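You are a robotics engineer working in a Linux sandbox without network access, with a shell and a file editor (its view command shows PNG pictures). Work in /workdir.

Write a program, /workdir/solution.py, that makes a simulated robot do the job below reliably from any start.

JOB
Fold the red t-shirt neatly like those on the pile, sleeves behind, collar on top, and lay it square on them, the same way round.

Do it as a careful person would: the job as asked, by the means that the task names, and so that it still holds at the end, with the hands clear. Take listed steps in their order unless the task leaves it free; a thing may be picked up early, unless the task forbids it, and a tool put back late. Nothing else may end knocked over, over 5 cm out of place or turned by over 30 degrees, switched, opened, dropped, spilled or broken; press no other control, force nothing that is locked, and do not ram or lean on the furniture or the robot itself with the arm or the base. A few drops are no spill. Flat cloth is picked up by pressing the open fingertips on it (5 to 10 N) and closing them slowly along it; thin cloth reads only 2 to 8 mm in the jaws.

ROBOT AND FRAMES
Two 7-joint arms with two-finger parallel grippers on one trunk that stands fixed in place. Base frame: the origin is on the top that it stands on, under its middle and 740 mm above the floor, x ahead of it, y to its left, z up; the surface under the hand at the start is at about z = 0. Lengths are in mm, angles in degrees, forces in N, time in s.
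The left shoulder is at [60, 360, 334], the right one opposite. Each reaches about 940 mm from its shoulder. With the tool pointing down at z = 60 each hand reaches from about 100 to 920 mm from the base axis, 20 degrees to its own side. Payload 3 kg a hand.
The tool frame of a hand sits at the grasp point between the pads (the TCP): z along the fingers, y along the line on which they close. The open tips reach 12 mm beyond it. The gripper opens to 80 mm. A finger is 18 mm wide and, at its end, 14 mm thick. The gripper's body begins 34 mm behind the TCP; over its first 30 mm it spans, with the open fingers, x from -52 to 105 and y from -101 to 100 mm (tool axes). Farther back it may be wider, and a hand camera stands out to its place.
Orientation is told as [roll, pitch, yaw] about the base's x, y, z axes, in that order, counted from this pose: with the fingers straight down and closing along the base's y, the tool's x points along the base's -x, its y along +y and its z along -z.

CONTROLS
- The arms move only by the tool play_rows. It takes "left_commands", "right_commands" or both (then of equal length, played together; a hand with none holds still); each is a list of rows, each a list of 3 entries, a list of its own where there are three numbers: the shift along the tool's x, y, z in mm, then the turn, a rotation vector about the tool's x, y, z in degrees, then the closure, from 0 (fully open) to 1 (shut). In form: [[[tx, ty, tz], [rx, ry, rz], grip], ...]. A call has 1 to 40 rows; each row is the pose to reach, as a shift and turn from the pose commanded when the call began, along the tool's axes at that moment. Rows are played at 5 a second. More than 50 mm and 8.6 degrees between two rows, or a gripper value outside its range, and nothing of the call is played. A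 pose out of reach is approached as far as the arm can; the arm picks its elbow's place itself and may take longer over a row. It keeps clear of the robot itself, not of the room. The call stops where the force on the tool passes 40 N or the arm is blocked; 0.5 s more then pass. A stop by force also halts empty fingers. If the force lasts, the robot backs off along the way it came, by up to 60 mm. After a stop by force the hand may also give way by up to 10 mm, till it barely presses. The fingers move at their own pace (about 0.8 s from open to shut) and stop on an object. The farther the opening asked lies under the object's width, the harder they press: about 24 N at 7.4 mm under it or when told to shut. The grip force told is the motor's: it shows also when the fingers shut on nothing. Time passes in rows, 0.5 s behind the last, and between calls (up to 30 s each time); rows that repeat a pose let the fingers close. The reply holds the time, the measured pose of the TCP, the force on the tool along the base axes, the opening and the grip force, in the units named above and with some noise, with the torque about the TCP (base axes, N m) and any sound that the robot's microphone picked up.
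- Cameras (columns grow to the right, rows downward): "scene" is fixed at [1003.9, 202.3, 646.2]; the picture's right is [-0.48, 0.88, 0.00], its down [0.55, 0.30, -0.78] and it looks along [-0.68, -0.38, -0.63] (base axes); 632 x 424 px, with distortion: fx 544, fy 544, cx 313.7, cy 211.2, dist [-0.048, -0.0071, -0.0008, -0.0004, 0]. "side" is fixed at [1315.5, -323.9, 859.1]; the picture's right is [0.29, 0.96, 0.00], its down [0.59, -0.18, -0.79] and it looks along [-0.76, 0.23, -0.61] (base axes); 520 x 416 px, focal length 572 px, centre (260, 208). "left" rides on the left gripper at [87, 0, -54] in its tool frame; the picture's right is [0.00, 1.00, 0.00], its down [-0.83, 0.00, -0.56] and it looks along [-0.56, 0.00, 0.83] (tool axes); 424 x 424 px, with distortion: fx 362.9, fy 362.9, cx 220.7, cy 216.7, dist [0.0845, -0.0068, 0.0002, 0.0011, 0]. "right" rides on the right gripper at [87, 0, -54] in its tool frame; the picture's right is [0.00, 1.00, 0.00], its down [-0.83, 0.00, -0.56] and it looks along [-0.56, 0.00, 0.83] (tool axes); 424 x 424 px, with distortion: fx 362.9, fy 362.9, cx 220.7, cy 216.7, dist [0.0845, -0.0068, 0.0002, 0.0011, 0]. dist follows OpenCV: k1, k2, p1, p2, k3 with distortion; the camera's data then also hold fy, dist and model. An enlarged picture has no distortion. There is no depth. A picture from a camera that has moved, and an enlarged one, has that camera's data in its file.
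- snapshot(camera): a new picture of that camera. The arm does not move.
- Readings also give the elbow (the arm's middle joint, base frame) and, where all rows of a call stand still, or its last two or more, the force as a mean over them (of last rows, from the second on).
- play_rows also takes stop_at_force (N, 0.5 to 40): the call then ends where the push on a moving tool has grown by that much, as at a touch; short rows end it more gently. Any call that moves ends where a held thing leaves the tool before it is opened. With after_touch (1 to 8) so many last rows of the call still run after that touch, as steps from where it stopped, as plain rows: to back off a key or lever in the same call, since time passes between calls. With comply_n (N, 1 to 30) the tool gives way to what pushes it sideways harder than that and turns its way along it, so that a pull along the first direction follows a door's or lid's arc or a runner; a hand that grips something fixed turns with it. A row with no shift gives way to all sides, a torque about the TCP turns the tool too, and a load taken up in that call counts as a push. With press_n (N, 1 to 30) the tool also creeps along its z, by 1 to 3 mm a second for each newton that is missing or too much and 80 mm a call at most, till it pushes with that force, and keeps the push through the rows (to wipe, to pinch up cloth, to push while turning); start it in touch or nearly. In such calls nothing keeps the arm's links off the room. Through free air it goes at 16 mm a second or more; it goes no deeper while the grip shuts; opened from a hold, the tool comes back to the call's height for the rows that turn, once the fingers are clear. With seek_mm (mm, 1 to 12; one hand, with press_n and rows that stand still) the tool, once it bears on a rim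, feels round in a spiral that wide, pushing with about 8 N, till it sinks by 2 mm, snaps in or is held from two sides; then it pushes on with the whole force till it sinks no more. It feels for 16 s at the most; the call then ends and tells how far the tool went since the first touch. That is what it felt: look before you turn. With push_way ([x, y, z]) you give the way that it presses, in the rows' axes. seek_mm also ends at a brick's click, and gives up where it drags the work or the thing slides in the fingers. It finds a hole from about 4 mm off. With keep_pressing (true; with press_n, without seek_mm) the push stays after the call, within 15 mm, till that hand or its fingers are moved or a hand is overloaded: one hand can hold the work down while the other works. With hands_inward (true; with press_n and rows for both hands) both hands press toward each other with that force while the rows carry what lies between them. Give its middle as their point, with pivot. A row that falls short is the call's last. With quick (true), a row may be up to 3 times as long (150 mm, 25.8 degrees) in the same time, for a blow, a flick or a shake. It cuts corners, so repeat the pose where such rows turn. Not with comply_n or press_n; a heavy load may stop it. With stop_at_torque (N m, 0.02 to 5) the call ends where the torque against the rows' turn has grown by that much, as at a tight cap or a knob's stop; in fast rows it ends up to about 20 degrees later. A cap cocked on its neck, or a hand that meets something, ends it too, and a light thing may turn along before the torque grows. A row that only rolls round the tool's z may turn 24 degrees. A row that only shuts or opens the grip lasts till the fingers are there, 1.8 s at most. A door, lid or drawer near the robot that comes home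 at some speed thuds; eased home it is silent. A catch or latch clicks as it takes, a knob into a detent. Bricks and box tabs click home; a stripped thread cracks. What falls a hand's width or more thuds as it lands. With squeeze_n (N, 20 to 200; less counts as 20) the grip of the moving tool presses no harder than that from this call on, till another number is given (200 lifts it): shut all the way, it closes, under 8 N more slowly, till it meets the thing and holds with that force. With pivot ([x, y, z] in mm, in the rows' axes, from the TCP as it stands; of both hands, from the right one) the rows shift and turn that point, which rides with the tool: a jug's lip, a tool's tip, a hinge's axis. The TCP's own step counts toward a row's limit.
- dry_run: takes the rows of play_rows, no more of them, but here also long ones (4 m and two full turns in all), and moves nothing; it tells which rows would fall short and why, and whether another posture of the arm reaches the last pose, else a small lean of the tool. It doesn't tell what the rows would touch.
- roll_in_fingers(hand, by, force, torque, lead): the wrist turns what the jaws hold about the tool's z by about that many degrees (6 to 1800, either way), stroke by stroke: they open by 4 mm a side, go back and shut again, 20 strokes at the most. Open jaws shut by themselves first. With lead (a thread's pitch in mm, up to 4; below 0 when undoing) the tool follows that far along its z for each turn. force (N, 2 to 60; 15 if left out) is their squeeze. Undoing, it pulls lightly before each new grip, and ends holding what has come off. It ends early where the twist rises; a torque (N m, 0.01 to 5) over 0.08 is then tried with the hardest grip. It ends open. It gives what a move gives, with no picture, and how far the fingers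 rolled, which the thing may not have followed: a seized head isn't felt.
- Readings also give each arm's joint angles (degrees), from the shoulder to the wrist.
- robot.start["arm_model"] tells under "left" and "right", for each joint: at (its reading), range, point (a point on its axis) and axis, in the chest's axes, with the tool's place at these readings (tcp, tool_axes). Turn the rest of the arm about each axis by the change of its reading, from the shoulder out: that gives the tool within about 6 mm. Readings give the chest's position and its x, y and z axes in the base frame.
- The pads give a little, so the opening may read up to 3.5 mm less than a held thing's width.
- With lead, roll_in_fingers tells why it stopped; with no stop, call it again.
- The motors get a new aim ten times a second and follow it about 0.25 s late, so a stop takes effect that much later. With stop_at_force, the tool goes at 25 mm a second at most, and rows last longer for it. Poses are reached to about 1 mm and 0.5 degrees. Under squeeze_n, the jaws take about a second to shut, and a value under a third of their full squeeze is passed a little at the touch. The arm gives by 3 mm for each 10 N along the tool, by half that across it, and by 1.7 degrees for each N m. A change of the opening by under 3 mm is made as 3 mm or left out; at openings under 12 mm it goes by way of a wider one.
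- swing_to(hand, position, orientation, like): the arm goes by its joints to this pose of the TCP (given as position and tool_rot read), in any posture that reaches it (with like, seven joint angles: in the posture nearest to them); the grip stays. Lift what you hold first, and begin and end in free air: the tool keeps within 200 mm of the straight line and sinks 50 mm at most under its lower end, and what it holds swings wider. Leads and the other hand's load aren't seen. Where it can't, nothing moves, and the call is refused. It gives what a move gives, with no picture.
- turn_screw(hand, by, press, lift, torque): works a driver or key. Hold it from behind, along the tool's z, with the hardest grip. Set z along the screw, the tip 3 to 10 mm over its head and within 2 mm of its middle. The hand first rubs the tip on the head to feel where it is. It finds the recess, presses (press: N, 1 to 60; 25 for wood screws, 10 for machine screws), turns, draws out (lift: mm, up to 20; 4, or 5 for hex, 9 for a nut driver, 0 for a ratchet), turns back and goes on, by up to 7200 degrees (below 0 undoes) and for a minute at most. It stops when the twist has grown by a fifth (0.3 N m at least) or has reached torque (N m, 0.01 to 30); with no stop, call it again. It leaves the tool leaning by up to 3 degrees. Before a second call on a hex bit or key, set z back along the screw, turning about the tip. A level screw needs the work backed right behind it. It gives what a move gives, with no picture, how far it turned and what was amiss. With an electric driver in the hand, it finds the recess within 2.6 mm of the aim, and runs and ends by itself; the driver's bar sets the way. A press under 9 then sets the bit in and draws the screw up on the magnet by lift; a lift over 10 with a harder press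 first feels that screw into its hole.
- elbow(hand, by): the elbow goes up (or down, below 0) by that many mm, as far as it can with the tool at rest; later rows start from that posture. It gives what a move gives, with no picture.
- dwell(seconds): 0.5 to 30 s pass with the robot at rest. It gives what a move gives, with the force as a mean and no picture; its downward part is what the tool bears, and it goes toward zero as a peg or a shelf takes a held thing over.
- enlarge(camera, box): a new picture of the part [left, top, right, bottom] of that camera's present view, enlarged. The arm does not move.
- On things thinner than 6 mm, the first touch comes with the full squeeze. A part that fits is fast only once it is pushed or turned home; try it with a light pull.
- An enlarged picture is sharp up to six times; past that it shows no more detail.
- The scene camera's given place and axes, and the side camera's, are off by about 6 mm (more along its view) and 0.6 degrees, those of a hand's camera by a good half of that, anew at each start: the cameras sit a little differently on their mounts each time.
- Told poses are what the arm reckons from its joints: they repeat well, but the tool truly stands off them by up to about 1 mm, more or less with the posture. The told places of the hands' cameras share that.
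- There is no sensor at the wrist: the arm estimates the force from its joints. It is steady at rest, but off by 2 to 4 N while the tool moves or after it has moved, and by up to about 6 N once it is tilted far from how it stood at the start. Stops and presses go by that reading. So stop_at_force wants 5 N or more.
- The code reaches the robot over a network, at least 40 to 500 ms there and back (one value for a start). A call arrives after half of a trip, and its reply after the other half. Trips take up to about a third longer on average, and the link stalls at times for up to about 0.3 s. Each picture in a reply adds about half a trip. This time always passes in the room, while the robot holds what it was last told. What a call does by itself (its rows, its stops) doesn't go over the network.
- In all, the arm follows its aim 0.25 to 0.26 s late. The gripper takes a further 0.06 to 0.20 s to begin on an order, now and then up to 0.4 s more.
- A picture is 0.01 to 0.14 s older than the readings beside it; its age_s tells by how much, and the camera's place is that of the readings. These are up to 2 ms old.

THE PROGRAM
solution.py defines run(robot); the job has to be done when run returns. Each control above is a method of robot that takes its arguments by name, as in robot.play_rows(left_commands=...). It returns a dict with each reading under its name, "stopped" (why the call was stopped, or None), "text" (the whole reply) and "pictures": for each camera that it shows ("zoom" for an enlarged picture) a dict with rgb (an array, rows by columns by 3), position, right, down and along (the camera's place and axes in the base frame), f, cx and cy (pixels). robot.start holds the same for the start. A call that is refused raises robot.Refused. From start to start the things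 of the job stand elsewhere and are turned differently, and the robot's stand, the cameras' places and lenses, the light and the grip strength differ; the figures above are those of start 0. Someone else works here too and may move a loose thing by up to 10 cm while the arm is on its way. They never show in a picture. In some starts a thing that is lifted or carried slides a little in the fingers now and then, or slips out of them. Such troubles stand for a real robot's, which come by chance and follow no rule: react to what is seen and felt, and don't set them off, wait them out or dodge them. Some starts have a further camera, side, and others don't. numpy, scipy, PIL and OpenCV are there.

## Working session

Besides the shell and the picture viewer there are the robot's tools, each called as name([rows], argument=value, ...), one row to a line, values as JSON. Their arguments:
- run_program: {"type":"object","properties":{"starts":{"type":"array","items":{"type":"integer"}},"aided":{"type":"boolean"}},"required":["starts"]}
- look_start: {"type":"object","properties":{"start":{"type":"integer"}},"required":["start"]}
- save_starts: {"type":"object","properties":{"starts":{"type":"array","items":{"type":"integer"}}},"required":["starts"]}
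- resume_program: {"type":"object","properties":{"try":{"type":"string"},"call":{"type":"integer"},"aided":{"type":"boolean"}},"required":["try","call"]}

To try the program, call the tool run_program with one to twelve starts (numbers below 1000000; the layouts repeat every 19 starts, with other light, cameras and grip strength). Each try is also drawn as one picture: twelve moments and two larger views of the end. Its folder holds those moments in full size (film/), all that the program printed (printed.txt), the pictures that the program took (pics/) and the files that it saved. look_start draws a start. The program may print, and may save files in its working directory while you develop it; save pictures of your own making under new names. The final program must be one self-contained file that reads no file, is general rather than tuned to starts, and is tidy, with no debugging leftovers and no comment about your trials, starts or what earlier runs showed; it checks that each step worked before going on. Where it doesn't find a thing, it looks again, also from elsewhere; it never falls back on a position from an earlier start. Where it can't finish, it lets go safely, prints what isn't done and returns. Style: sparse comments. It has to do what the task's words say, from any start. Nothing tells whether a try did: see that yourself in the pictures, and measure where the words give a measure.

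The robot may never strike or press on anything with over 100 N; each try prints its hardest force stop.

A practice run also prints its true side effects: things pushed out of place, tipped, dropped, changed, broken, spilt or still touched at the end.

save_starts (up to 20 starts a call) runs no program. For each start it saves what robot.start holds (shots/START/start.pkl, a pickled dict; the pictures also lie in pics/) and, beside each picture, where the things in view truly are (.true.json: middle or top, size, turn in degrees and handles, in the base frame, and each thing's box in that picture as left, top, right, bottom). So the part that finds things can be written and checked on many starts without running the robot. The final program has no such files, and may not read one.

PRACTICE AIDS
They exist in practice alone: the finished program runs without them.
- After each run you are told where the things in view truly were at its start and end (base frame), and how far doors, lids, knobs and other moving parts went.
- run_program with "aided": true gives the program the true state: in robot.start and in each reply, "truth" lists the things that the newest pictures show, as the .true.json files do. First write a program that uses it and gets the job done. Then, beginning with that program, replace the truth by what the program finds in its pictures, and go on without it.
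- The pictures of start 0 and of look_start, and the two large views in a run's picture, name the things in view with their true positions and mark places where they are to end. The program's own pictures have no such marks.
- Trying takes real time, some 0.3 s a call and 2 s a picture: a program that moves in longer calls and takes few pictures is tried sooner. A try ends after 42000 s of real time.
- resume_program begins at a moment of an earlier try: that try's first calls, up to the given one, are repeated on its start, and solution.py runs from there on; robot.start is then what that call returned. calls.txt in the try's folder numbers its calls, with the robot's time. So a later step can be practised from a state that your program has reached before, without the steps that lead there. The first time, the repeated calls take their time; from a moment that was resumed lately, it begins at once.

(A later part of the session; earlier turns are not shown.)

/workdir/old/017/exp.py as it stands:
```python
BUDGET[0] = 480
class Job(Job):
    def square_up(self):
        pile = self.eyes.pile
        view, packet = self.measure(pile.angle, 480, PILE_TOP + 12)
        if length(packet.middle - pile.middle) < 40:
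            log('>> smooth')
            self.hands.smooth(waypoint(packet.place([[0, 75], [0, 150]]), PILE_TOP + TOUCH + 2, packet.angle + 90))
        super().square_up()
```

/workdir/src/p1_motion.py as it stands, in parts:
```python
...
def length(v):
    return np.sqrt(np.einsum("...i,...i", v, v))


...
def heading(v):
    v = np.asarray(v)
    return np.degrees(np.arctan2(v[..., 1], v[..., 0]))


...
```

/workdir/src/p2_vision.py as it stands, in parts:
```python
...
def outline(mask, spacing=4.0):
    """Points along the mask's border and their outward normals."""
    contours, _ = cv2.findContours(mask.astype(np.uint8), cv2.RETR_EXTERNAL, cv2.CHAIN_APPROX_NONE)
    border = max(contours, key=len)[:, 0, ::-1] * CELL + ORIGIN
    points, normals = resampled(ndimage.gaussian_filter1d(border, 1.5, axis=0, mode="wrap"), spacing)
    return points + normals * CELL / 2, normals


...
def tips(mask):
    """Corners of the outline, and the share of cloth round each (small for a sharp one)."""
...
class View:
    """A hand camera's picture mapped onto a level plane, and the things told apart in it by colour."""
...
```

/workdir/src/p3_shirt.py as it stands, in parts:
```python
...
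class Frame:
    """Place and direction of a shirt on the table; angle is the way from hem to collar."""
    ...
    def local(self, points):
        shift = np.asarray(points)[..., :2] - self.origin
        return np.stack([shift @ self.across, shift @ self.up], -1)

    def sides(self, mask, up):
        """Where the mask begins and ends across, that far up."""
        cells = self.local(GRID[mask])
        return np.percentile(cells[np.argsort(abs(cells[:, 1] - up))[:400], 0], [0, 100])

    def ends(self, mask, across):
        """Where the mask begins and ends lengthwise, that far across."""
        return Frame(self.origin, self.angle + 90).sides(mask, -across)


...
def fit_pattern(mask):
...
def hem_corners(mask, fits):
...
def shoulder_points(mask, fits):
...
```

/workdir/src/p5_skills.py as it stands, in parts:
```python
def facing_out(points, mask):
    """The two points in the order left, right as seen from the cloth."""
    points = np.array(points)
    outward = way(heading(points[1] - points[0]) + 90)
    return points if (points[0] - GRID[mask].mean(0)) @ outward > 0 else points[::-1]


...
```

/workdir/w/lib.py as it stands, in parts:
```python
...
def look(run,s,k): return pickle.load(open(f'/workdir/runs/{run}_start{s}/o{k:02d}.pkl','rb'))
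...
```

View /workdir/w/a.jpg

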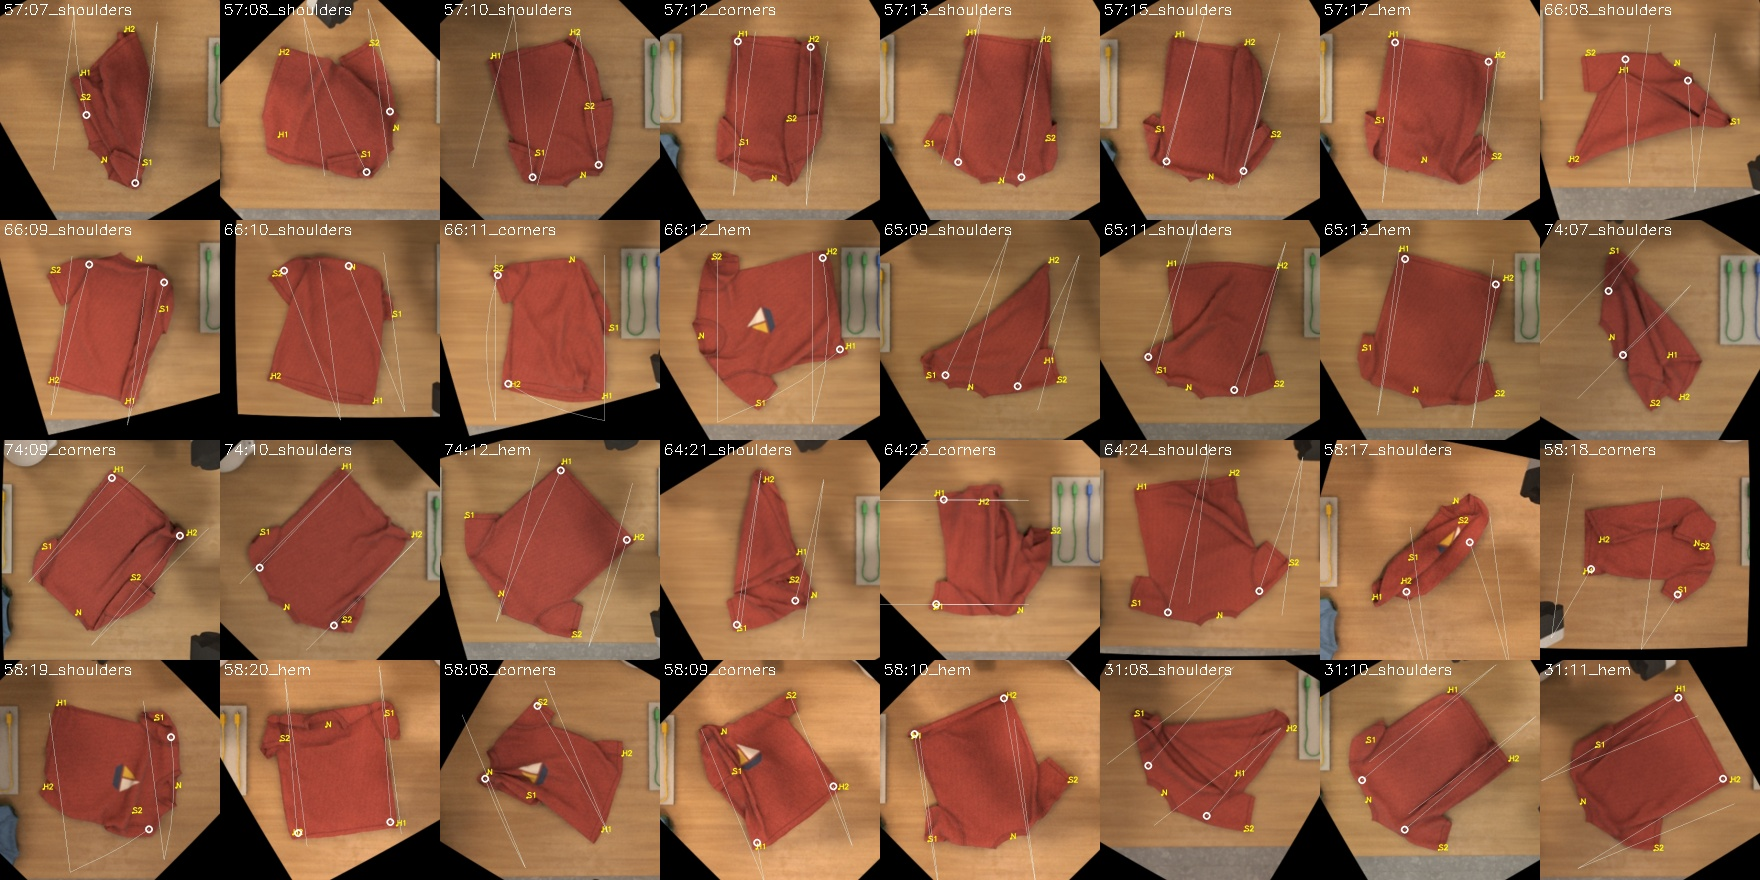

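```bash
cd /workdir && cat > w/t44.py <<'EOF'
exec(open('/workdir/w/lib.py').read())
import os
F='/workdir/w/hemset.pkl'; S=pickle.load(open(F,'rb')) if os.path.exists(F) else {}
for f in sorted(glob.glob('/workdir/runs/0*/v*.jpg')):
    m=re.search(r'runs/(\d+)_start(\d+)/v(\d+)_(hang|ends|corners|shoulders|hem|left|right)',f)
    if not m or int(m[1])<6 or (key:=f'{m[1]}/{m[2]}:{int(m[3])}') in S: continue
    try: o=look(m[1],m[2],int(m[3]))
    except Exception: continue
    if not o.get('truth'): continue
    v=View(o['pic'],o.get('level',4)); fits=fit_pattern(v.shirt)
    S[key]=dict(mask=np.packbits(v.shirt),H=np.array(o['truth']['own_corners'])[:2],move=m[4],hem=hem_corners(v.shirt,fits),sh=shoulder_points(v.shirt,fits),score=fits[0].score,history=o.get('history'),released=o.get('released'))
pickle.dump(S,open(F,'wb')); print(len(S))
EOF
python3 w/t44.py; cat > w/t45.py <<'EOF'
exec(open('/workdir/w/lib.py').read())
S=pickle.load(open('/workdir/w/hemset.pkl','rb')); R=[]; K=[]
def err(p,H): return min(length(p-H[:,:2]).max(),length(p[::-1]-H[:,:2]).max())
print('old hem found',sum(d['hem'] is not None for d in S.values()),'true',sum(d['hem'] is not None and err(d['hem'],d['H'])<45 for d in S.values()))
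for key,d in S.items():
    if d['hem'] is not None: continue
    mask=np.unpackbits(d['mask'])[:540000].reshape(600,900)>0
    corners,full=tips(mask); border=outline(mask)[0]
    for i,j in itertools.combinations(range(len(corners)),2):
        span=length(corners[i]-corners[j])
        if not 170<span<345: continue
        l,r=facing_out(corners[[i,j]],mask); E=Frame((l+r)/2,heading(r-l)-90); b=E.local(border)
        low,high=np.array([E.ends(mask,x) for x in np.linspace(-.4,.4,9)*span]).T
        w=np.array([E.sides(mask,u) for u in (80,160,300)])
        if b[:,1].min()>-60 and high.max()>330:
            R.append([err(corners[[i,j]],d['H']),span,b[:,1].min(),low.max(),high.max(),b[:,1].max(),100*max(full[i],full[j]),100*min(full[i],full[j]),*(np.ptp(w,axis=1)-span),abs(w.mean(1)[1])]); K.append(key+' '+str((d['history'] or ['-'])[-1])[:4])
R=np.array(R).round().astype(int); pickle.dump((R,K),open('/workdir/w/hemf.pkl','wb'))
print('err span out in depth all fmax fmin w80 w160 w300 skew'); 
for r,k in zip(R,K):
    if r[0]<50: print(*r,k)
print(len(R))
EOF
python3 w/t45.py
```

```text
477
old hem found 94 true 94
err span out in depth all fmax fmin w80 w160 w300 skew
24 258 -6 0 413 416 28 21 -32 -41 -72 63 006/11:8 ends
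34 258 -8 -2 425 425 30 25 -2 -12 36 1 006/11:9 corn
27 280 -20 -4 390 390 30 27 -8 72 57 54 006/11:10 corn
31 254 -2 26 413 413 26 21 11 31 141 17 006/3:9 corn
44 223 -1 26 421 425 33 16 52 77 206 35 006/7:12 corn
10 307 -15 4 373 375 29 29 -27 -95 -182 47 008/1:8 ends
12 316 -29 -11 360 361 29 29 -64 -126 -188 52 008/1:9 ends
45 203 -5 0 407 408 35 31 46 75 211 15 008/1:11 corn
43 261 -12 1 380 381 34 29 22 107 108 64 008/11:8 corn
10 242 -15 0 399 399 38 26 35 39 125 16 008/11:9 shou
19 288 -8 -2 383 384 34 29 23 19 101 9 008/2:9 shou
19 286 -8 5 422 424 31 31 22 20 80 6 008/2:11 corn
21 183 -2 21 398 401 36 23 79 122 222 67 008/6:8 corn
8 255 -12 8 358 360 31 29 34 13 -114 5 008/7:7 shou
19 269 -32 -13 394 397 34 27 -14 -2 33 3 008/8:11 shou
44 221 -15 2 419 421 37 34 34 45 82 2 008/8:11 shou
46 215 -13 6 415 419 38 35 41 50 86 0 008/8:12 shou
18 269 -31 -14 391 395 35 27 -13 -1 30 3 008/8:12 shou
29 265 -5 4 386 386 30 22 -4 21 86 7 008/8:13 corn
29 266 -22 -16 357 369 37 34 10 15 91 6 008/9:10 shou
35 271 -8 -1 353 376 33 28 6 6 80 5 008/9:11 corn
23 258 -8 -2 415 418 35 21 -18 -33 -56 71 016/22:20 ends
22 253 -10 6 421 422 35 23 19 26 93 15 016/22:21 corn
23 296 -20 -4 361 363 31 28 12 7 48 13 016/24:20 shou
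27 283 -12 -3 348 349 31 28 3 0 96 2 016/24:21 corn
30 295 -22 -12 338 338 34 29 -37 -74 -85 5 016/25:12 corn
19 304 -6 -1 360 360 30 28 -2 -15 -23 9 016/28:8 corn
13 296 -21 -4 401 405 34 31 17 16 56 5 016/29:10 shou
4 305 -10 -3 386 388 31 21 -41 -89 -152 79 016/32:8 ends
19 238 -10 10 410 409 35 28 62 68 185 45 016/36:9 corn
17 274 -13 -1 412 416 35 29 22 26 139 14 017/31:10 shou
47 286 -52 -7 347 349 36 27 -73 -98 -139 49 017/38:17 hang
31 289 -14 -5 380 387 33 27 0 -53 -134 70 017/41:8 ends
33 300 -7 -1 381 382 25 21 -22 -16 10 1 017/41:9 corn
16 273 -10 8 400 403 31 21 -3 17 131 14 017/41:10 corn
26 279 -9 -3 365 370 38 27 27 25 105 26 017/41:14 shou
20 327 -16 2 379 380 31 22 -52 -105 -203 80 017/42:8 ends
4 315 -14 -2 340 341 28 28 -12 -44 -72 8 017/42:9 shou
49 231 -8 -1 407 412 39 30 45 52 152 38 017/56:13 hem
21 292 -41 -4 375 376 35 27 1 55 15 54 017/56:15 shou
18 322 -2 9 389 398 30 16 -33 -89 -187 79 017/59:8 ends
21 316 -9 10 330 331 24 24 -42 -102 -136 57 017/59:9 shou
23 244 -3 18 390 394 31 22 31 63 197 32 017/59:10 corn
30 230 -26 15 331 372 31 26 12 -6 -105 64 025/57:7 hang
12 256 -5 13 413 417 29 28 37 38 40 15 025/57:10 shou
16 237 -5 6 423 426 32 28 32 47 52 13 025/57:12 shou
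19 237 -9 0 425 426 31 31 19 35 147 1 025/57:13 corn
11 209 -2 17 410 415 32 27 70 74 154 30 025/57:15 shou
40 302 -24 -12 373 375 29 27 -50 -76 -62 27 025/58:8 ends
9 312 -19 -5 375 376 28 27 -29 -25 11 6 025/58:9 corn
16 266 -9 9 390 395 32 30 43 46 106 29 025/58:19 corn
7 316 -20 -5 378 378 30 27 -18 -42 38 8 025/65:11 shou
21 253 -2 12 423 423 28 26 15 15 126 6 025/66:9 shou
10 310 -18 1 391 391 30 26 -4 -20 52 1 025/66:10 shou
25 293 -19 -3 397 397 33 29 4 -18 14 5 025/66:11 shou
10 290 -10 4 395 398 27 26 1 11 23 12 025/74:9 shou
5 287 -4 11 419 421 29 25 17 18 96 7 025/74:10 corn
40 257 -31 0 395 399 38 24 24 45 47 9 025/75:13 shou
40 207 -2 4 421 426 39 24 69 93 115 8 025/75:13 shou
43 257 -31 -1 394 397 37 25 25 44 47 8 025/75:14 shou
38 207 -3 4 420 425 40 25 68 91 115 7 025/75:14 shou
40 233 -5 6 373 376 36 34 77 183 91 59 025/86:9 corn
26 257 -2 3 421 425 28 28 18 23 27 4 025/86:15 left
15 284 -1 9 402 403 27 17 -5 -60 -121 81 025/89:9 ends
518
```

```bash
cd /workdir && cat > w/t46.py <<'EOF'
import pickle,numpy as np
R,K=pickle.load(open('/workdir/w/hemf.pkl','rb')); K=np.array(K)
err,span,out,inn,depth,al,fmax,fmin,w80,w160,w300,skew=R.T; y=err<55
def show(n,m,v=0):
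    print(n,'true',(m&y).sum(),'false',(m&~y).sum())
    if v:
        for r,k in zip(R[m&~y],K[m&~y]): print('   ',*r,k)
base=(span>205)&(span<330)&(out>-23)&(inn<20)&(al<432)&(fmax<=35)
show('base',base)
for s in (30,40,60,90):
  for d in (335,355,370): show(f'skew{s} d{d}',base&(skew<s)&(al>d))
for w in (250,260,270): show(f'w80>{w}',base&(skew<40)&(w80+span>w)&(w80+span<320)&(al>355))
show('x',base&(skew<40)&(w80+span>245)&(w80+span<320)&(w160+span<325)&(al>355),1)
EOF
python3 w/t46.py
```

```text
base true 43 false 20
skew30 d335 true 29 false 9
skew30 d355 true 26 false 9
skew30 d370 true 23 false 9
skew40 d335 true 31 false 13
skew40 d355 true 28 false 13
skew40 d370 true 25 false 13
skew60 d335 true 34 false 17
skew60 d355 true 31 false 17
skew60 d370 true 28 false 17
skew90 d335 true 42 false 17
skew90 d355 true 39 false 17
skew90 d370 true 36 false 17
w80>250 true 28 false 7
w80>260 true 25 false 4
w80>270 true 21 false 3
x true 28 false 5
    391 217 -14 2 407 408 35 28 36 33 25 39 008/1:10 shou
    407 212 -3 2 406 407 35 27 40 44 36 18 025/58:8 ends
    386 288 -4 18 389 389 32 25 -12 19 8 22 025/58:9 corn
    62 264 -10 2 382 383 33 17 -8 -12 -19 27 025/75:11 corn
    65 241 -3 2 427 427 30 28 24 37 56 13 025/86:16 shou
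```

```bash
cd /workdir; wc -l src/*.py; cat src/exp.py; cat src/p7_job.py
```

```text
  125 src/dbg.py
   11 src/exp.py
  265 src/p1_motion.py
  145 src/p2_vision.py
  172 src/p3_shirt.py
  140 src/p4_plan.py
  201 src/p5_skills.py
  170 src/p6_spread.py
  165 src/p7_job.py
 1394 total
BUDGET[0] = 520
NUMBER = int((re.findall(r'start(\d+)', os.getcwd()) or [0])[-1])
log('cwd', os.getcwd())
class Hands(Hands):
    def grasp(self, poses, inwards, gap):
        if sys._getframe(1).f_locals['dig']:
            if NUMBER % 2: poses = {h: changed(p, roll=0) for h, p in poses.items()}
            ok = super().grasp(poses, inwards, gap)
            log('   halfgrip', [round(float(p[ROLL])) for p in poses.values()], [self.reading[h + '_grip_width'] for h in poses])
            return ok
        return super().grasp(poses, inwards, gap)


class Job:
    def __init__(self, robot):
        self.hands = Hands(robot)
        self.eyes = Eyes(robot, self.hands)
        self.size = None

    def measure(self, angle, height=480.0, level=12.0):
        """The folded shirt, turned about by that angle; once the motif shows, it marks the end away from the collar."""
        view = self.eyes.find("shirt", height, level)
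        if area(view.chest()) > 800:
            angle = heading(GRID[view.shirt].mean(0) - GRID[view.chest()].mean(0))
        return view, Packet(view.shirt, angle)

    def side_tracks(self, mask, fit, side, gap):
        """Tracks that fold one side in by its hem corner and its sleeve."""
        half, tracks = self.size[0] / 2, []
        for up, inset in ((min(fit.ends(mask, side * 130)[0], 25) + 26, 1), (CUFF_TOP[1] - 3, 7)):
            other, reach = abs(fit.sides(mask, up))[::side]
            if reach < 135:
                raise Untidy("a side of the shirt slipped while it was folded")
            crease = half - np.clip(other - half + 5, -3, 8) * (other < 135)
            grip, loop = reach - gap - inset, np.interp(reach, [175, 240], [-2, 14])
            tracks.append(fold_track(fit, (side * grip, up), (side * (2 * crease + loop - grip), up), gap, 24))
        return tracks

    def fold_sides(self, view, fit):
        for side in (1, -1):
            for gap in (28, 36, 44):
                self.hands.carry(self.side_tracks(view.shirt, fit, side, gap), gap, 120)
                view = self.eyes.find("shirt", 600, 8)
                fit = refit(view.shirt, fit)
                if max(abs(fit.sides(view.shirt, up))[::side][1] for up in range(50, 400, 40)) < self.size[0] / 2 + 32:
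                    break
            else:
                raise Untidy("a side of the shirt could not be folded in")
        return Packet(view.shirt, fit.angle)

    def check_strip(self, strip):
        if abs(strip.size[0] - self.size[0]) > 27 or abs(strip.size[1] - COLLAR[1] + 10) > 30 or strip.fullness < 0.82:
            raise Untidy("the sides are not folded straight")

    def make_room(self, strip):
        """Slides the strip a little, if need be, to where both hands can fold it."""
        self.check_strip(strip)
        if halving_room(strip[None], True) > 5:
            return strip
        x, y, turn = (v.ravel() for v in np.mgrid[-100:101:25, -100:101:25, -24:25:8])
        frames = Frame(Frame(strip.middle + np.c_[x, y], strip.angle + turn).place([0, -strip.size[1] / 2]), strip.angle + turn)
        clear = sample(self.eyes.clearance, frames[:, None].place(rim_of(strip.local(strip.corners))), -99).min(1)
        best = (np.minimum(np.minimum(halving_room(frames, True), clear + 10), 20) - np.hypot(x, y) / 30 - abs(turn) / 5).argmax()
        if x[best] or y[best] or turn[best]:
            strip = self.slide(strip, strip.middle + [x[best], y[best]], frames.angle[best], 600)[1]
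            self.check_strip(strip)
        return strip

    def half_tracks(self, strip, gap):
        """Tracks that fold the collar end over the hem, the shoulders held a little apart."""
        mask, top = strip.mask, strip.size[1]
        crease = top - self.size[1] - 10
        high, low = strip.sides(mask, top - 40), strip.sides(mask, 40)
        moves = []
        for side in (-1, 1):
            x = high.mean() + side * max(70, np.ptp(high) / 2 - 11)
            grip = strip.ends(mask, x)[1] - gap - 3
            moves.append([(x, grip), (x + 3 * side + low.mean() - high.mean(), 2 * crease - grip - 2)])
        brush = np.clip(sample(self.eyes.clearance, strip.place(moves)[:, 1]).min() - 22, gap / 2, 35)
        return [fold_track(strip, start, end, gap, 33, brush=brush) for start, end in moves]

    def checked(self, view, packet):
        """The packet, if it is as large as those on the pile, square, and shows the collar and the chest in the middle."""
        chest = view.chest()
        if (abs(packet.size - self.size - 2).max() > 19 or packet.fullness < 0.855 or packet.bulge() > 11 or not packet.shows_collar()
                or area(chest) < 600 or abs(packet.local(middle_of(chest))[0]) > 20):
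            raise Untidy("the folded shirt is not neat")
        return packet

    def halve(self, strip):
        for gap in (30, 38, 46):
            strip = self.make_room(strip)
            if self.hands.carry(self.half_tracks(strip, gap), gap, 150, dig=4):
                self.eyes.places["shirt"] = strip.place([0, self.size[1] / 2])
            view, packet = self.measure(strip.angle + 180)
            if packet.size[1] < 0.9 * strip.size[1]:
                return self.checked(view, packet)
            strip = Packet(view.shirt, strip.angle)
        raise Untidy("the shirt could not be folded in half")

    def slide(self, packet, middle, angle, height=480.0):
        if self.hands.slide(slide_track(self.eyes.clearance, packet, middle, angle), 9):
            self.eyes.places["shirt"] = middle
        return self.measure(angle, height)

    def line_up(self, packet):
        """Slides the packet behind the pile's collar end, turned like the pile."""
        for _ in range(5):
            pile = self.eyes.measure_pile()
            middle = pile.place([0, pile.size[1] + 50 + packet.size[1] / 2])
            off = abs(pile.local(packet.middle) - pile.local(middle))
            if off[0] < 12 and off[1] < 25 and abs(wrap(packet.angle - pile.angle)) < 5:
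                return packet
            packet = self.checked(*self.slide(packet, middle, pile.angle))
        raise Untidy("the folded shirt could not be lined up with the pile")

    def stack(self, packet):
        for bite in (24, 30, 36):
            packet, pile = self.line_up(packet), self.eyes.pile
            if self.hands.carry([drag_track(packet, pile, bite, bite + 10)], bite + 10, 120):
                self.eyes.places["shirt"] = pile.middle
                return
            view, packet = self.measure(pile.angle)
            if length(packet.middle - pile.middle) < self.size[1]:
                return
            self.checked(view, packet)
        raise Untidy("the folded shirt could not be picked up")

    def square_up(self):
        """Smooths the shirt on the pile and nudges it till their edges agree."""
        pile, z = self.eyes.pile, PILE_TOP + TOUCH + 2
        packet = self.measure(pile.angle, 480, PILE_TOP + 12)[1]
        if length(packet.middle - pile.middle) < 40 and packet.size[0] < self.size[0] + 11:
            self.hands.smooth(waypoint(packet.place([[0, 75], [0, 150]]), z, packet.angle + 90))
        for tolerance in (18, 19, 20, 22):
            view, packet = self.measure(pile.angle, 480, PILE_TOP + 12)
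            self.checked(view, packet)
            middle = pile.middle + 2 * pile.up + pile.overhang(View(view.picture, PILE_TOP - 8).pile_rim)
            shift, turn = middle - packet.middle, wrap(pile.angle - packet.angle)
            border = Frame(middle, pile.angle).local(outline(packet.mask)[0])
            if abs([-border.min(0), border.max(0)] - self.size / 2).max() < tolerance and abs(turn) < 8:
                return
            if length(shift) > 70:
                break
            self.hands.slide(np.linspace(waypoint(packet.middle, z, packet.angle), waypoint(middle + 5 * unit(shift), z, packet.angle + turn), 4), 5)
        raise Untidy("the shirt does not lie square on the pile")

    def work(self, attempts=5):
        self.eyes.calibrate()
        self.eyes.survey()
        self.size = self.eyes.measure_pile().size + ROUNDED_EDGES
        for left in reversed(range(attempts)):
            try:
                strip = self.fold_sides(*Spreader(self.eyes, self.hands).spread_out())
                self.stack(self.halve(strip))
                return self.square_up()
            except Untidy:
                if not left:
                    raise

    def withdraw(self):
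        hands = self.hands
        with contextlib.suppress(hands.robot.Refused):
            if min(pose[GAP] for pose in hands.pose.values()) < 20:
                hands.play({h: [changed(pose, gap=max(pose[GAP], 30))] for h, pose in hands.pose.items()})
            hands.travel({})


def run(robot):
    job = Job(robot)
    try:
        job.work()
    except (Failed, robot.Refused) as reason:
        print(f"Not done: the red shirt does not lie neatly folded on the pile ({reason}).")
    finally:
        job.withdraw()
```

```bash
cd /workdir; cat src/p6_spread.py
```

```text
# Edges to lay the shirt by: the point between the hands, the turn from their way to the collar, the drop and the run.
EDGES = {"hem": ([0, 30], 180, 402, 452), "shoulders": ([0, 372], 0, 385, 425),
         "left side": ([-132, 200], -90, 320, 330), "right side": ([132, 200], 90, 320, 330)}


class Spreader:
    """Opens the crumpled shirt by lifting it and laying it out, again and again."""

    def __init__(self, eyes, hands):
        self.eyes, self.hands = eyes, hands
        self.history, self.misses = [], 0

    def choose(self, footprint, makers, afterwards):
        """The best of the makers' tracks that lays the footprint on the free table, and its middle there; or None."""
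        def rate(make, frames, clear, later, fine):
            tracks = make(frames)
            reach = best_room(tracks, fine)
            rooms = np.minimum([reach, later, clear], 25)
            if not fine:
                rooms[:2] = np.maximum(rooms[:2], 15 + 0.25 * rooms[:2])
            effort = abs(tracks[0][:, -1, 3] - tracks[0][:, 0, 3]) / 30
            return rooms.min(0) + 0.3 * rooms.mean(0) - effort - 1000 * (fine & (rooms.min(0) < -7))

        frames, clear = placements(self.eyes.clearance, footprint)
        later = afterwards(frames)
        options = []
        for make in makers:
            few = np.argsort(-rate(make, frames, clear, later, False))[:80]
            scores = rate(make, frames[few], clear[few], afterwards(frames[few], fine=True), True)
            frame = frames[few[scores.argmax()]]
            options.append((scores.max(), make(frame), frame.place(footprint.mean(0))))
        score, *plan = max(options, key=lambda option: option[0])
        return plan if score > -500 else None

    def on_table(self, points):
        return sample(self.eyes.clearance, points, -99).min() > 5

    def hang(self, point, closing, drop, level=0.0):
        for run, turns in itertools.product((drop, drop - 70, drop - 140), ((0,), (45, -45, 90))):
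            footprint = np.array([[0, 40], [100, -160], [90, 90 - run], [0, -run], [-90, 90 - run], [-100, -160]], float)
            makers = [functools.partial(hang_tracks, point=point, closing=closing + wrap(turn + 50 * self.misses, 180),
                                        drop=drop, run=run, level=level) for turn in turns]
            plan = self.choose(footprint, makers, functools.partial(pinch_room, points=np.array([[0, 0], [0, -run]])))
            if plan:
                return plan

    def hang_by_tip(self, mask, tip):
        inside = inward(mask, tip)
        point = well_inside(mask, tip + (20 + 5 * self.misses + 8 * (not self.history)) * inside, 11)
        return self.on_table(point) and self.hang(point, heading(inside), 510 if self.history else 450)

    def take_off_pile(self, mask):
        pile = self.eyes.pile
        point = well_inside(mask, pile.place([0, 0.7 * pile.size[1]]), 25)
        return sample(depth_in(pile.mask), point) > 25 and self.hang(point, pile.angle + 180, 450, PILE_TOP + 10)

    def spread(self, points, drop, foot, stretch=0.0):
        """Hangs the cloth from two points and lays it out anywhere."""
        half = (length(points[1] - points[0]) + stretch) / 2 + 10
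        for run in drop + 40 * (foot > 150) - np.array([0, 60, 120]):
            footprint = np.array([[half, 40], [foot, -run], [-foot, -run], [-half, 40]])
            makers = [functools.partial(spread_tracks, points=points, drop=drop, run=run, flip=flip, stretch=stretch) for flip in (0, 1)]
            edges = 0.9 * footprint[[[0, 1], [2, 3]] if foot < 150 else [[1, 2]], :]
            plan = self.on_table(points) and self.choose(
                footprint, makers, lambda frame, fine=False: np.min([pinch_room(frame, edge, fine) for edge in edges], axis=0))
            if plan:
                return plan

    def spread_tips(self, mask, pair, drop, foot):
        points = well_inside(mask, [tip + (22 + 5 * self.misses) * inward(mask, tip) for tip in pair], 11)
        return self.spread(facing_out(points, mask), drop, foot)

    def grips(self, mask, fits):
        """Where to pinch the hem and the shoulders, if they show, and how far to stretch them; the better one first."""
        hem, shoulders, grips = hem_corners(mask, fits), shoulder_points(mask, fits), {}
        if hem is not None:
            left, right = facing_out(hem, mask)
            edge, half = Frame((left + right) / 2, heading(right - left) - 90), length(right - left) / 2 - 17
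            points = well_inside(mask, edge.place([[x, edge.ends(mask, x)[0] + 16 + 4 * self.misses] for x in (half, -half)]))
            grips["hem"] = points, np.clip(2 * (HEM[0] - 20 - half), 0, 45)
        if shoulders is not None and (self.history or fits[0].score > 0.4):
            left, right = points = facing_out(shoulders, mask)
            grips["shoulders"] = well_inside(mask, points + (20 + 4 * self.misses) * way(heading(right - left) - 90)), 0
            if length(right - left) > 230 and (self.history[-1:] == ["hem"] or lies_flat(mask, fits[0])):
                grips = dict(reversed(grips.items()))
        return {name: grip for name, grip in grips.items() if self.on_table(grip[0])
                and self.history[-3:] != [name] * 3 and (len(grips) == 1 or self.history[-2:] != [name] * 2)}

    def lay_flat(self, name, points, stretch, flip, face_down, short):
        """Holds the shirt by an edge and lays it where it can be folded, or where one turn end over end leads there."""
        held, turn, drop, run = EDGES[name]
        if held[0] and flip:
            held, turn = held * MIRROR, -turn
        footprint = Frame([0, 0], 90 + turn).place(np.clip(PATTERN, [-195, 0], [195, 999]) - held)
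        footprint[:, 1] = np.clip(footprint[:, 1] + 12 * (abs(footprint[:, 1] - 30) < 5), short - run, 65)
        make = functools.partial(spread_tracks, points=points, drop=drop, run=run - short, flip=flip, stretch=stretch)

        def afterwards(frame, fine=False):
            hem = Frame(frame.origin, frame.angle + turn).place(np.subtract([0, 0 if face_down else COLLAR[1]], held))
            return folding_room(Frame(hem, frame.angle + turn + 180 * (not face_down)), fine) + 20 * bool(held[0])

        return self.choose(footprint, [make], afterwards)

    def side_grips(self, mask, fit):
        for name in ("left side", "right side") * bool(fit.score > 0.42):
            across = EDGES[name][0][0]
            low, high = fit.ends(mask, across)
            points = well_inside(mask, fit.place([[across, low + 22], [across, high - 25]]))
            if high - low > 340 and self.on_table(points):
                yield name, (facing_out(points, mask), 0)

    def corner_pairs(self, mask, corners, fullness):
        """Pairs of corners that may bound an edge of the shirt, other than the edge held last."""
        first, second = self.hands.released
        away = abs((corners - first) @ way(heading(second - first) + 90))
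        border, pairs = outline(mask)[0], []
        for i, j in itertools.combinations(range(len(corners)), 2):
            span, depth = length(corners[i] - corners[j]), max(away[i], away[j])
            if 230 < span < 540 and depth > 0.75 * away.max():
                beside = (border - corners[i]) @ way(heading(corners[j] - corners[i]) + 90)
                slack = min(beside.max(), -beside.min()) + max(0, 300 - span)
                pairs.append((400 * (fullness[i] + fullness[j]) + 0.4 * slack - 0.3 * depth, i, j))
        return [corners[[i, j]] for _, i, j in sorted(pairs)[:3]]

    def moves(self, view, fits):
        """Names and plans of the moves that may open the shirt further, the most promising first."""
        mask, face_up, history = view.shirt, view.face_up(), self.history
        grips, sides = self.grips(mask, fits), dict(self.side_grips(mask, fits[0]))
        for edges, face_down, short in ((grips, True, 0), (grips, True, 25), (sides, face_up, 0),
                                        (grips, False, 0), (grips, True, 50), (sides, face_up, 50)):
            if face_down or not (face_up and lies_flat(mask, fits[0])):
                for name, grip in edges.items():
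                    yield name, self.lay_flat(name, *grip, face_up == face_down, face_down, short)
        for name, (points, stretch) in grips.items():
            yield name, self.spread(points, 395, 160, stretch)
        corners, fullness = tips(mask)
        held = [corners[length(corners - point).argmin()] for point in self.hands.released if history]
        if len(held) == 2 and history[-2:] != ["corners"] * 2:
            for pair in self.corner_pairs(mask, corners, fullness):
                yield "corners", self.spread_tips(mask, pair, 400, 160)
        if len(held) == 1 and history != ["hang"]:
            far = corners[length(corners - held[0]).argmax()]
            if length(far - held[0]) > 400:
                yield "ends", self.spread_tips(mask, [held[0], far], 340, 110)
        yield "hang", self.take_off_pile(mask)
        start = held[-1] if held else middle_of(view.motif if area(view.motif) > 300 else mask)
        for i in np.argsort(150 * fullness - length(corners - start)):
            yield "hang", self.hang_by_tip(mask, corners[i])

    def spread_out(self, limit=24):
        """Works till the shirt lies flat and face down where it can be folded."""
        for _ in range(limit):
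            view = self.eyes.find("shirt")
            fits = fit_pattern(view.shirt)
            if lies_flat(view.shirt, fits[0]) and not view.face_up() and folding_room(fits[0][None], True) > -15:
                return view, fits[0]
            feasible = (move for move in self.moves(view, fits) if move[1])
            tried = list(itertools.islice(feasible, 1 + self.misses // 2))
            if not tried:
                raise Failed("the shirt lies out of reach")
            name, (tracks, middle) = tried[-1]
            gap = min((30 if self.history else 46) + 8 * self.misses, 60)
            if self.hands.carry(tracks, gap, 220, shake_at={"hem": 0, "hang": 2}.get(name, 4)):
                self.history.append(name)
                self.eyes.places["shirt"], self.misses = middle, 0
            else:
                self.misses = (self.misses + 1) % 6
        raise Failed("the shirt could not be spread out")
```

```bash
cd /workdir; cat src/p5_skills.py
```

```text
def facing_out(points, mask):
    """The two points in the order left, right as seen from the cloth."""
    points = np.array(points)
    outward = way(heading(points[1] - points[0]) + 90)
    return points if (points[0] - GRID[mask].mean(0)) @ outward > 0 else points[::-1]


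class Eyes:
    """Finds things with the hand cameras and keeps a map of the free table."""

    def __init__(self, robot, arms):
        self.robot, self.arms = robot, arms
        self.free, self.known = np.zeros((2,) + GRID.shape[:2], bool)
        self.clearance, self.pile, self.places = None, None, {}
        self.errors = {h: np.zeros(2) for h in HANDS}

    def snap(self, hand, level=4.0):
        picture = dict(self.robot.snapshot(camera=hand)["pictures"][hand])
        picture["cx"], picture["cy"] = self.errors[hand] + [picture["cx"], picture["cy"]]
        return View(picture, level)

    def calibrate(self):
        views = []
        for yaw in (-130, 10):
            goals = {h: changed(PARK[h], yaw=yaw * SIDE[h], pitch=34) for h in HANDS}
            for h, pose in goals.items():
                pose[:3] = [430, 260 * SIDE[h], 620] - axes(pose) @ CAMERA
            if not self.arms.travel(goals):
                return
            views.append({h: self.snap(h) for h in HANDS})
        self.errors = {h: aiming_error(views[0][h], views[1][h]) for h in HANDS}

    def look(self, target, height=650.0, level=4.0):
        """Looks down on the target with whichever hand does that best."""
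        yaw, pitch, away = (v.ravel() for v in np.meshgrid(np.arange(-180, 180, 15.0), [34, 26, 18, 10], [1, 0.92]))
        options = []
        for hand in HANDS:
            poses = changed(np.tile(PARK[hand], (len(yaw), 1)), yaw=yaw, pitch=pitch)
            frames = axes(poses)
            poses[:, :3] = [*target, 0] - frames @ [-0.49, 0, 0.87] * (height * away)[:, None] - frames @ CAMERA
            effort = abs(yaw - self.arms.pose[hand][YAW]) / 10 + abs(yaw - easy_yaw(hand, poses)) / 20
            score = np.minimum(room({hand: poses}), 40) - 0.6 * abs(pitch - 34) - 150 * (1 - away) - effort
            options.append((score.max(), hand, poses[score.argmax()]))
        for _, hand, pose in sorted(options, key=lambda option: -option[0]):
            if self.arms.travel({hand: pose}):
                view = self.snap(hand, level)
                if level < 20:
                    self.map_table(view)
                return view
        raise Failed("the arms cannot get to a place to look from")

    def map_table(self, view):
        sure, covered = morph(view.seen, cv2.MORPH_ERODE, 20), morph(view.shirt, cv2.MORPH_DILATE, 30)
        bare = view.wood & ~morph(view.pile, cv2.MORPH_DILATE, 24)
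        self.free = np.where(sure & ~covered, bare, self.free | sure & ~self.known)
        self.known |= sure
        self.clearance = depth_in(largest(morph(~morph(~self.free, cv2.MORPH_OPEN, 10), cv2.MORPH_OPEN, 60)))

    def survey(self):
        """Looks over the table for its free part, the shirt and the pile."""
        sizes = {"shirt": LEAST_AREA, "pile": LEAST_AREA}
        self.places = {}
        for count, spot in enumerate(([420, 200], [250, -100], [480, -420], [650, 0], [600, 450], [250, -600], [250, 600])):
            view = self.look(spot)
            for name in sizes:
                mask = getattr(view, name)
                if area(mask) > sizes[name]:
                    sizes[name], self.places[name] = area(mask), middle_of(mask)
            if count >= 2 and len(self.places) == 2:
                return
        raise Failed("the " + " and the ".join(name for name in sizes if name not in self.places) + " cannot be found")

    def find(self, name, height=650.0, level=4.0):
        """A view that shows all of the shirt or the pile."""
        for attempt in range(5):
            view = self.look(self.places[name] + 40 * (attempt > 1) * way(120 * attempt), height if attempt < 2 else 680, level)
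            mask = getattr(view, name)
            if area(mask) < LEAST_AREA:
                self.survey()
                continue
            self.places[name] = middle_of(mask)
            if view.shows_all(mask) or attempt == 4:
                return view
        raise Failed(f"the {name} cannot be found")

    def measure_pile(self):
        self.pile = Packet(self.find("pile", 480, PILE_TOP - 8).pile)
        return self.pile


class Hands(Arms):
    """Handles cloth."""

    def press(self, hands, force):
        """Lowers the hands from just above the cloth till they push with that force."""
        idle = {h: np.clip(self.reading[h + "_ft_force"][Z], 0, 3) for h in hands}
        for rows in (5, 3, 3, 5, 5):
            before = {h: self.pose[h][Z] for h in hands}
            self.play({h: [self.pose[h]] * rows for h in hands}, press_n=float(force + max(idle[h] for h in hands)))
            pushes = {h: (self.reading[h + "_ft_force"][Z] - idle[h]) / force for h in hands}
            hands = [h for h in hands if pushes[h] < (0.62 if before[h] - self.pose[h][Z] > 0.6 else 0.4)
                     and f"({h} hand)" not in self.reading["text"]]
            if not hands:
                break

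    def pinch(self, poses, inwards, gap):
        """Closes on the cloth so that the inner finger stays where it is."""
        if not self.play({h: [changed(p, z=p[Z] + up, gap=gap) for up in (62, 42, 28, 19, 13, 9)] for h, p in poses.items()}):
            return False
        self.press(list(poses), 7)
        rows = {h: [changed(self.pose[h] + np.r_[share * inwards[h] * gap / 2, up, np.zeros(4)], gap=(1 - share) * gap)
                    for share, up in ((0.25, 0), (0.5, 0), (0.75, 0.3), (1, 0.8), (1.2, 2.5), (1.3, 6))] for h in poses}
        if not self.play(rows):
            self.play({h: np.array(r[1:]) + [0, 0, 1, 0, 0, 0, 0] for h, r in rows.items()})
        return True

    def grasp(self, poses, inwards, gap):
        """Pinches with the hands; one that comes up empty tries again with a deeper bite."""
        for deeper in (0, 8, 16):
            if not self.pinch({h: p + np.r_[inwards[h] * deeper / 2, np.zeros(5)] for h, p in poses.items()}, inwards, gap + deeper):
                break
            poses = {h: p for h, p in poses.items() if not self.holds(h)}
            if not poses:
                return True
            self.let_go({h: -inwards[h] * gap / 2 for h in poses}, gap)
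        return False

    def let_go(self, onward, gap):
        """Opens so that the finger behind stays where it is, brushes onward and lifts the hands off."""
        rows = {}
        for h, step in onward.items():
            first = unit(step) * gap / 2
            stages = [(share * first, 0, share) for share in (0.4, 0.7, 1)] + [(first + share * (step - first), 1, 1) for share in (0.4, 0.8)]
            rows[h] = [changed(self.pose[h] + np.r_[shift, up, np.zeros(4)], gap=share * gap)
                       for shift, up, share in stages + [(step, up, 1) for up in (8, 25, 50, 70, 76)]]
        self.play(rows)

    def tauten(self, paths):
        """Draws the hands apart to the paths' span, or narrows the paths if the cloth is taut before."""
        outward = {h: np.r_[unit((p[1] - paths[OTHER[h]][1])[:2]), np.zeros(5)] for h, p in paths.items()}

        def missing():
            return sum((p[1] - self.pose[h]) @ outward[h] for h, p in paths.items()) / 2

        if missing() > 6:
            self.follow({h: [changed(self.pose[h], z=70)] for h in paths})
            if not self.play({h: [self.pose[h] + missing() * outward[h]] for h in paths}, stop_at_force=5):
                return {h: p - (missing() + 2) * outward[h] for h, p in paths.items()}
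        return paths

    def approach(self, poses, gap):
        arrived = self.travel({h: changed(p, z=p[Z] + HOVER - TOUCH, gap=gap) for h, p in poses.items()})
        self.lift_elbows()
        return arrived

    def carry(self, tracks, gap, speed, shake_at=0, dig=0):
        """Pinches the cloth at the tracks' starts, takes it along them and lets go; dig tips the outer fingers down."""
        paths = assign_hands(tracks)[1]
        inwards = {h: way(t[0, 3]) for h, t in zip(paths, tracks)}
        starts = {h: changed(p[0], roll=dig * way(p[0, YAW] + 90) @ inwards[h]) for h, p in paths.items()}
        if not self.approach(starts, gap):
            return False
        if not self.grasp(starts, inwards, gap):
            self.let_go({h: np.zeros(2) for h in paths}, gap)
            return False
        if len(paths) == 2:
            paths = self.tauten(paths)
        done = not shake_at or self.follow({h: p[1:shake_at + 1] for h, p in paths.items()})
        if done and shake_at:
            self.play({h: [changed(self.pose[h], z=self.pose[h][Z] - dip) for dip in (80, 0, 80, 0)] for h in paths}, quick=True)
        done = self.follow({h: p[shake_at + 1:-1] for h, p in paths.items()}, speed) and done
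        if any(self.holds(h) and self.pose[h][Z] > p[-1, Z] + 60 for h, p in paths.items()):
            self.follow({h: [changed(p[-2], z=p[-2, Z] + 15)] for h, p in paths.items()}, 150)
        done = done and all(self.holds(h) for h in paths)
        self.released = [self.pose[h][:2] for h in paths]
        self.let_go({h: p[-1, :2] - p[-2, :2] for h, p in paths.items()}, gap)
        return done

    def slide(self, path, force):
        """Presses the open fingertips on folded cloth, side by side if possible, and slides it along."""
        choices = [assign_hands([path + [0, 0, 0, turn]]) for turn in (90, 0)]
        (hand, poses), = choices[int(choices[0][0] < min(5, choices[1][0]))][1].items()
        poses = changed(poses, gap=80)
        if not (self.approach({hand: poses[0]}, 80) and self.follow({hand: [changed(poses[0], z=poses[0, Z] + 21)]}, 90)):
            return False
        self.press([hand], force)
        done = self.play(self.timed({hand: changed(poses[1:], z=self.pose[hand][Z])}, 110), press_n=force)
        self.follow({hand: [changed(self.pose[hand], z=self.pose[hand][Z] + HOVER - TOUCH)]})
        return done

    def smooth(self, spots):
        """Presses the fingertips on the cloth at each spot and spreads them."""
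        (hand, poses), = assign_hands([spots])[1].items()
        arrived = self.approach({hand: poses[0]}, 44)
        for pose in changed(poses, gap=44):
            if arrived and self.follow({hand: [changed(pose, z=pose[Z] + up) for up in (60, 21)]}, 120):
                self.press([hand], 5)
                stages = ((53, 0), (62, 0), (71, 0.5), (80, 1), (80, 2), (80, 8), (80, 30), (80, 60))
                self.play({hand: [changed(self.pose[hand], z=self.pose[hand][Z] + up, gap=gap) for gap, up in stages]})
```

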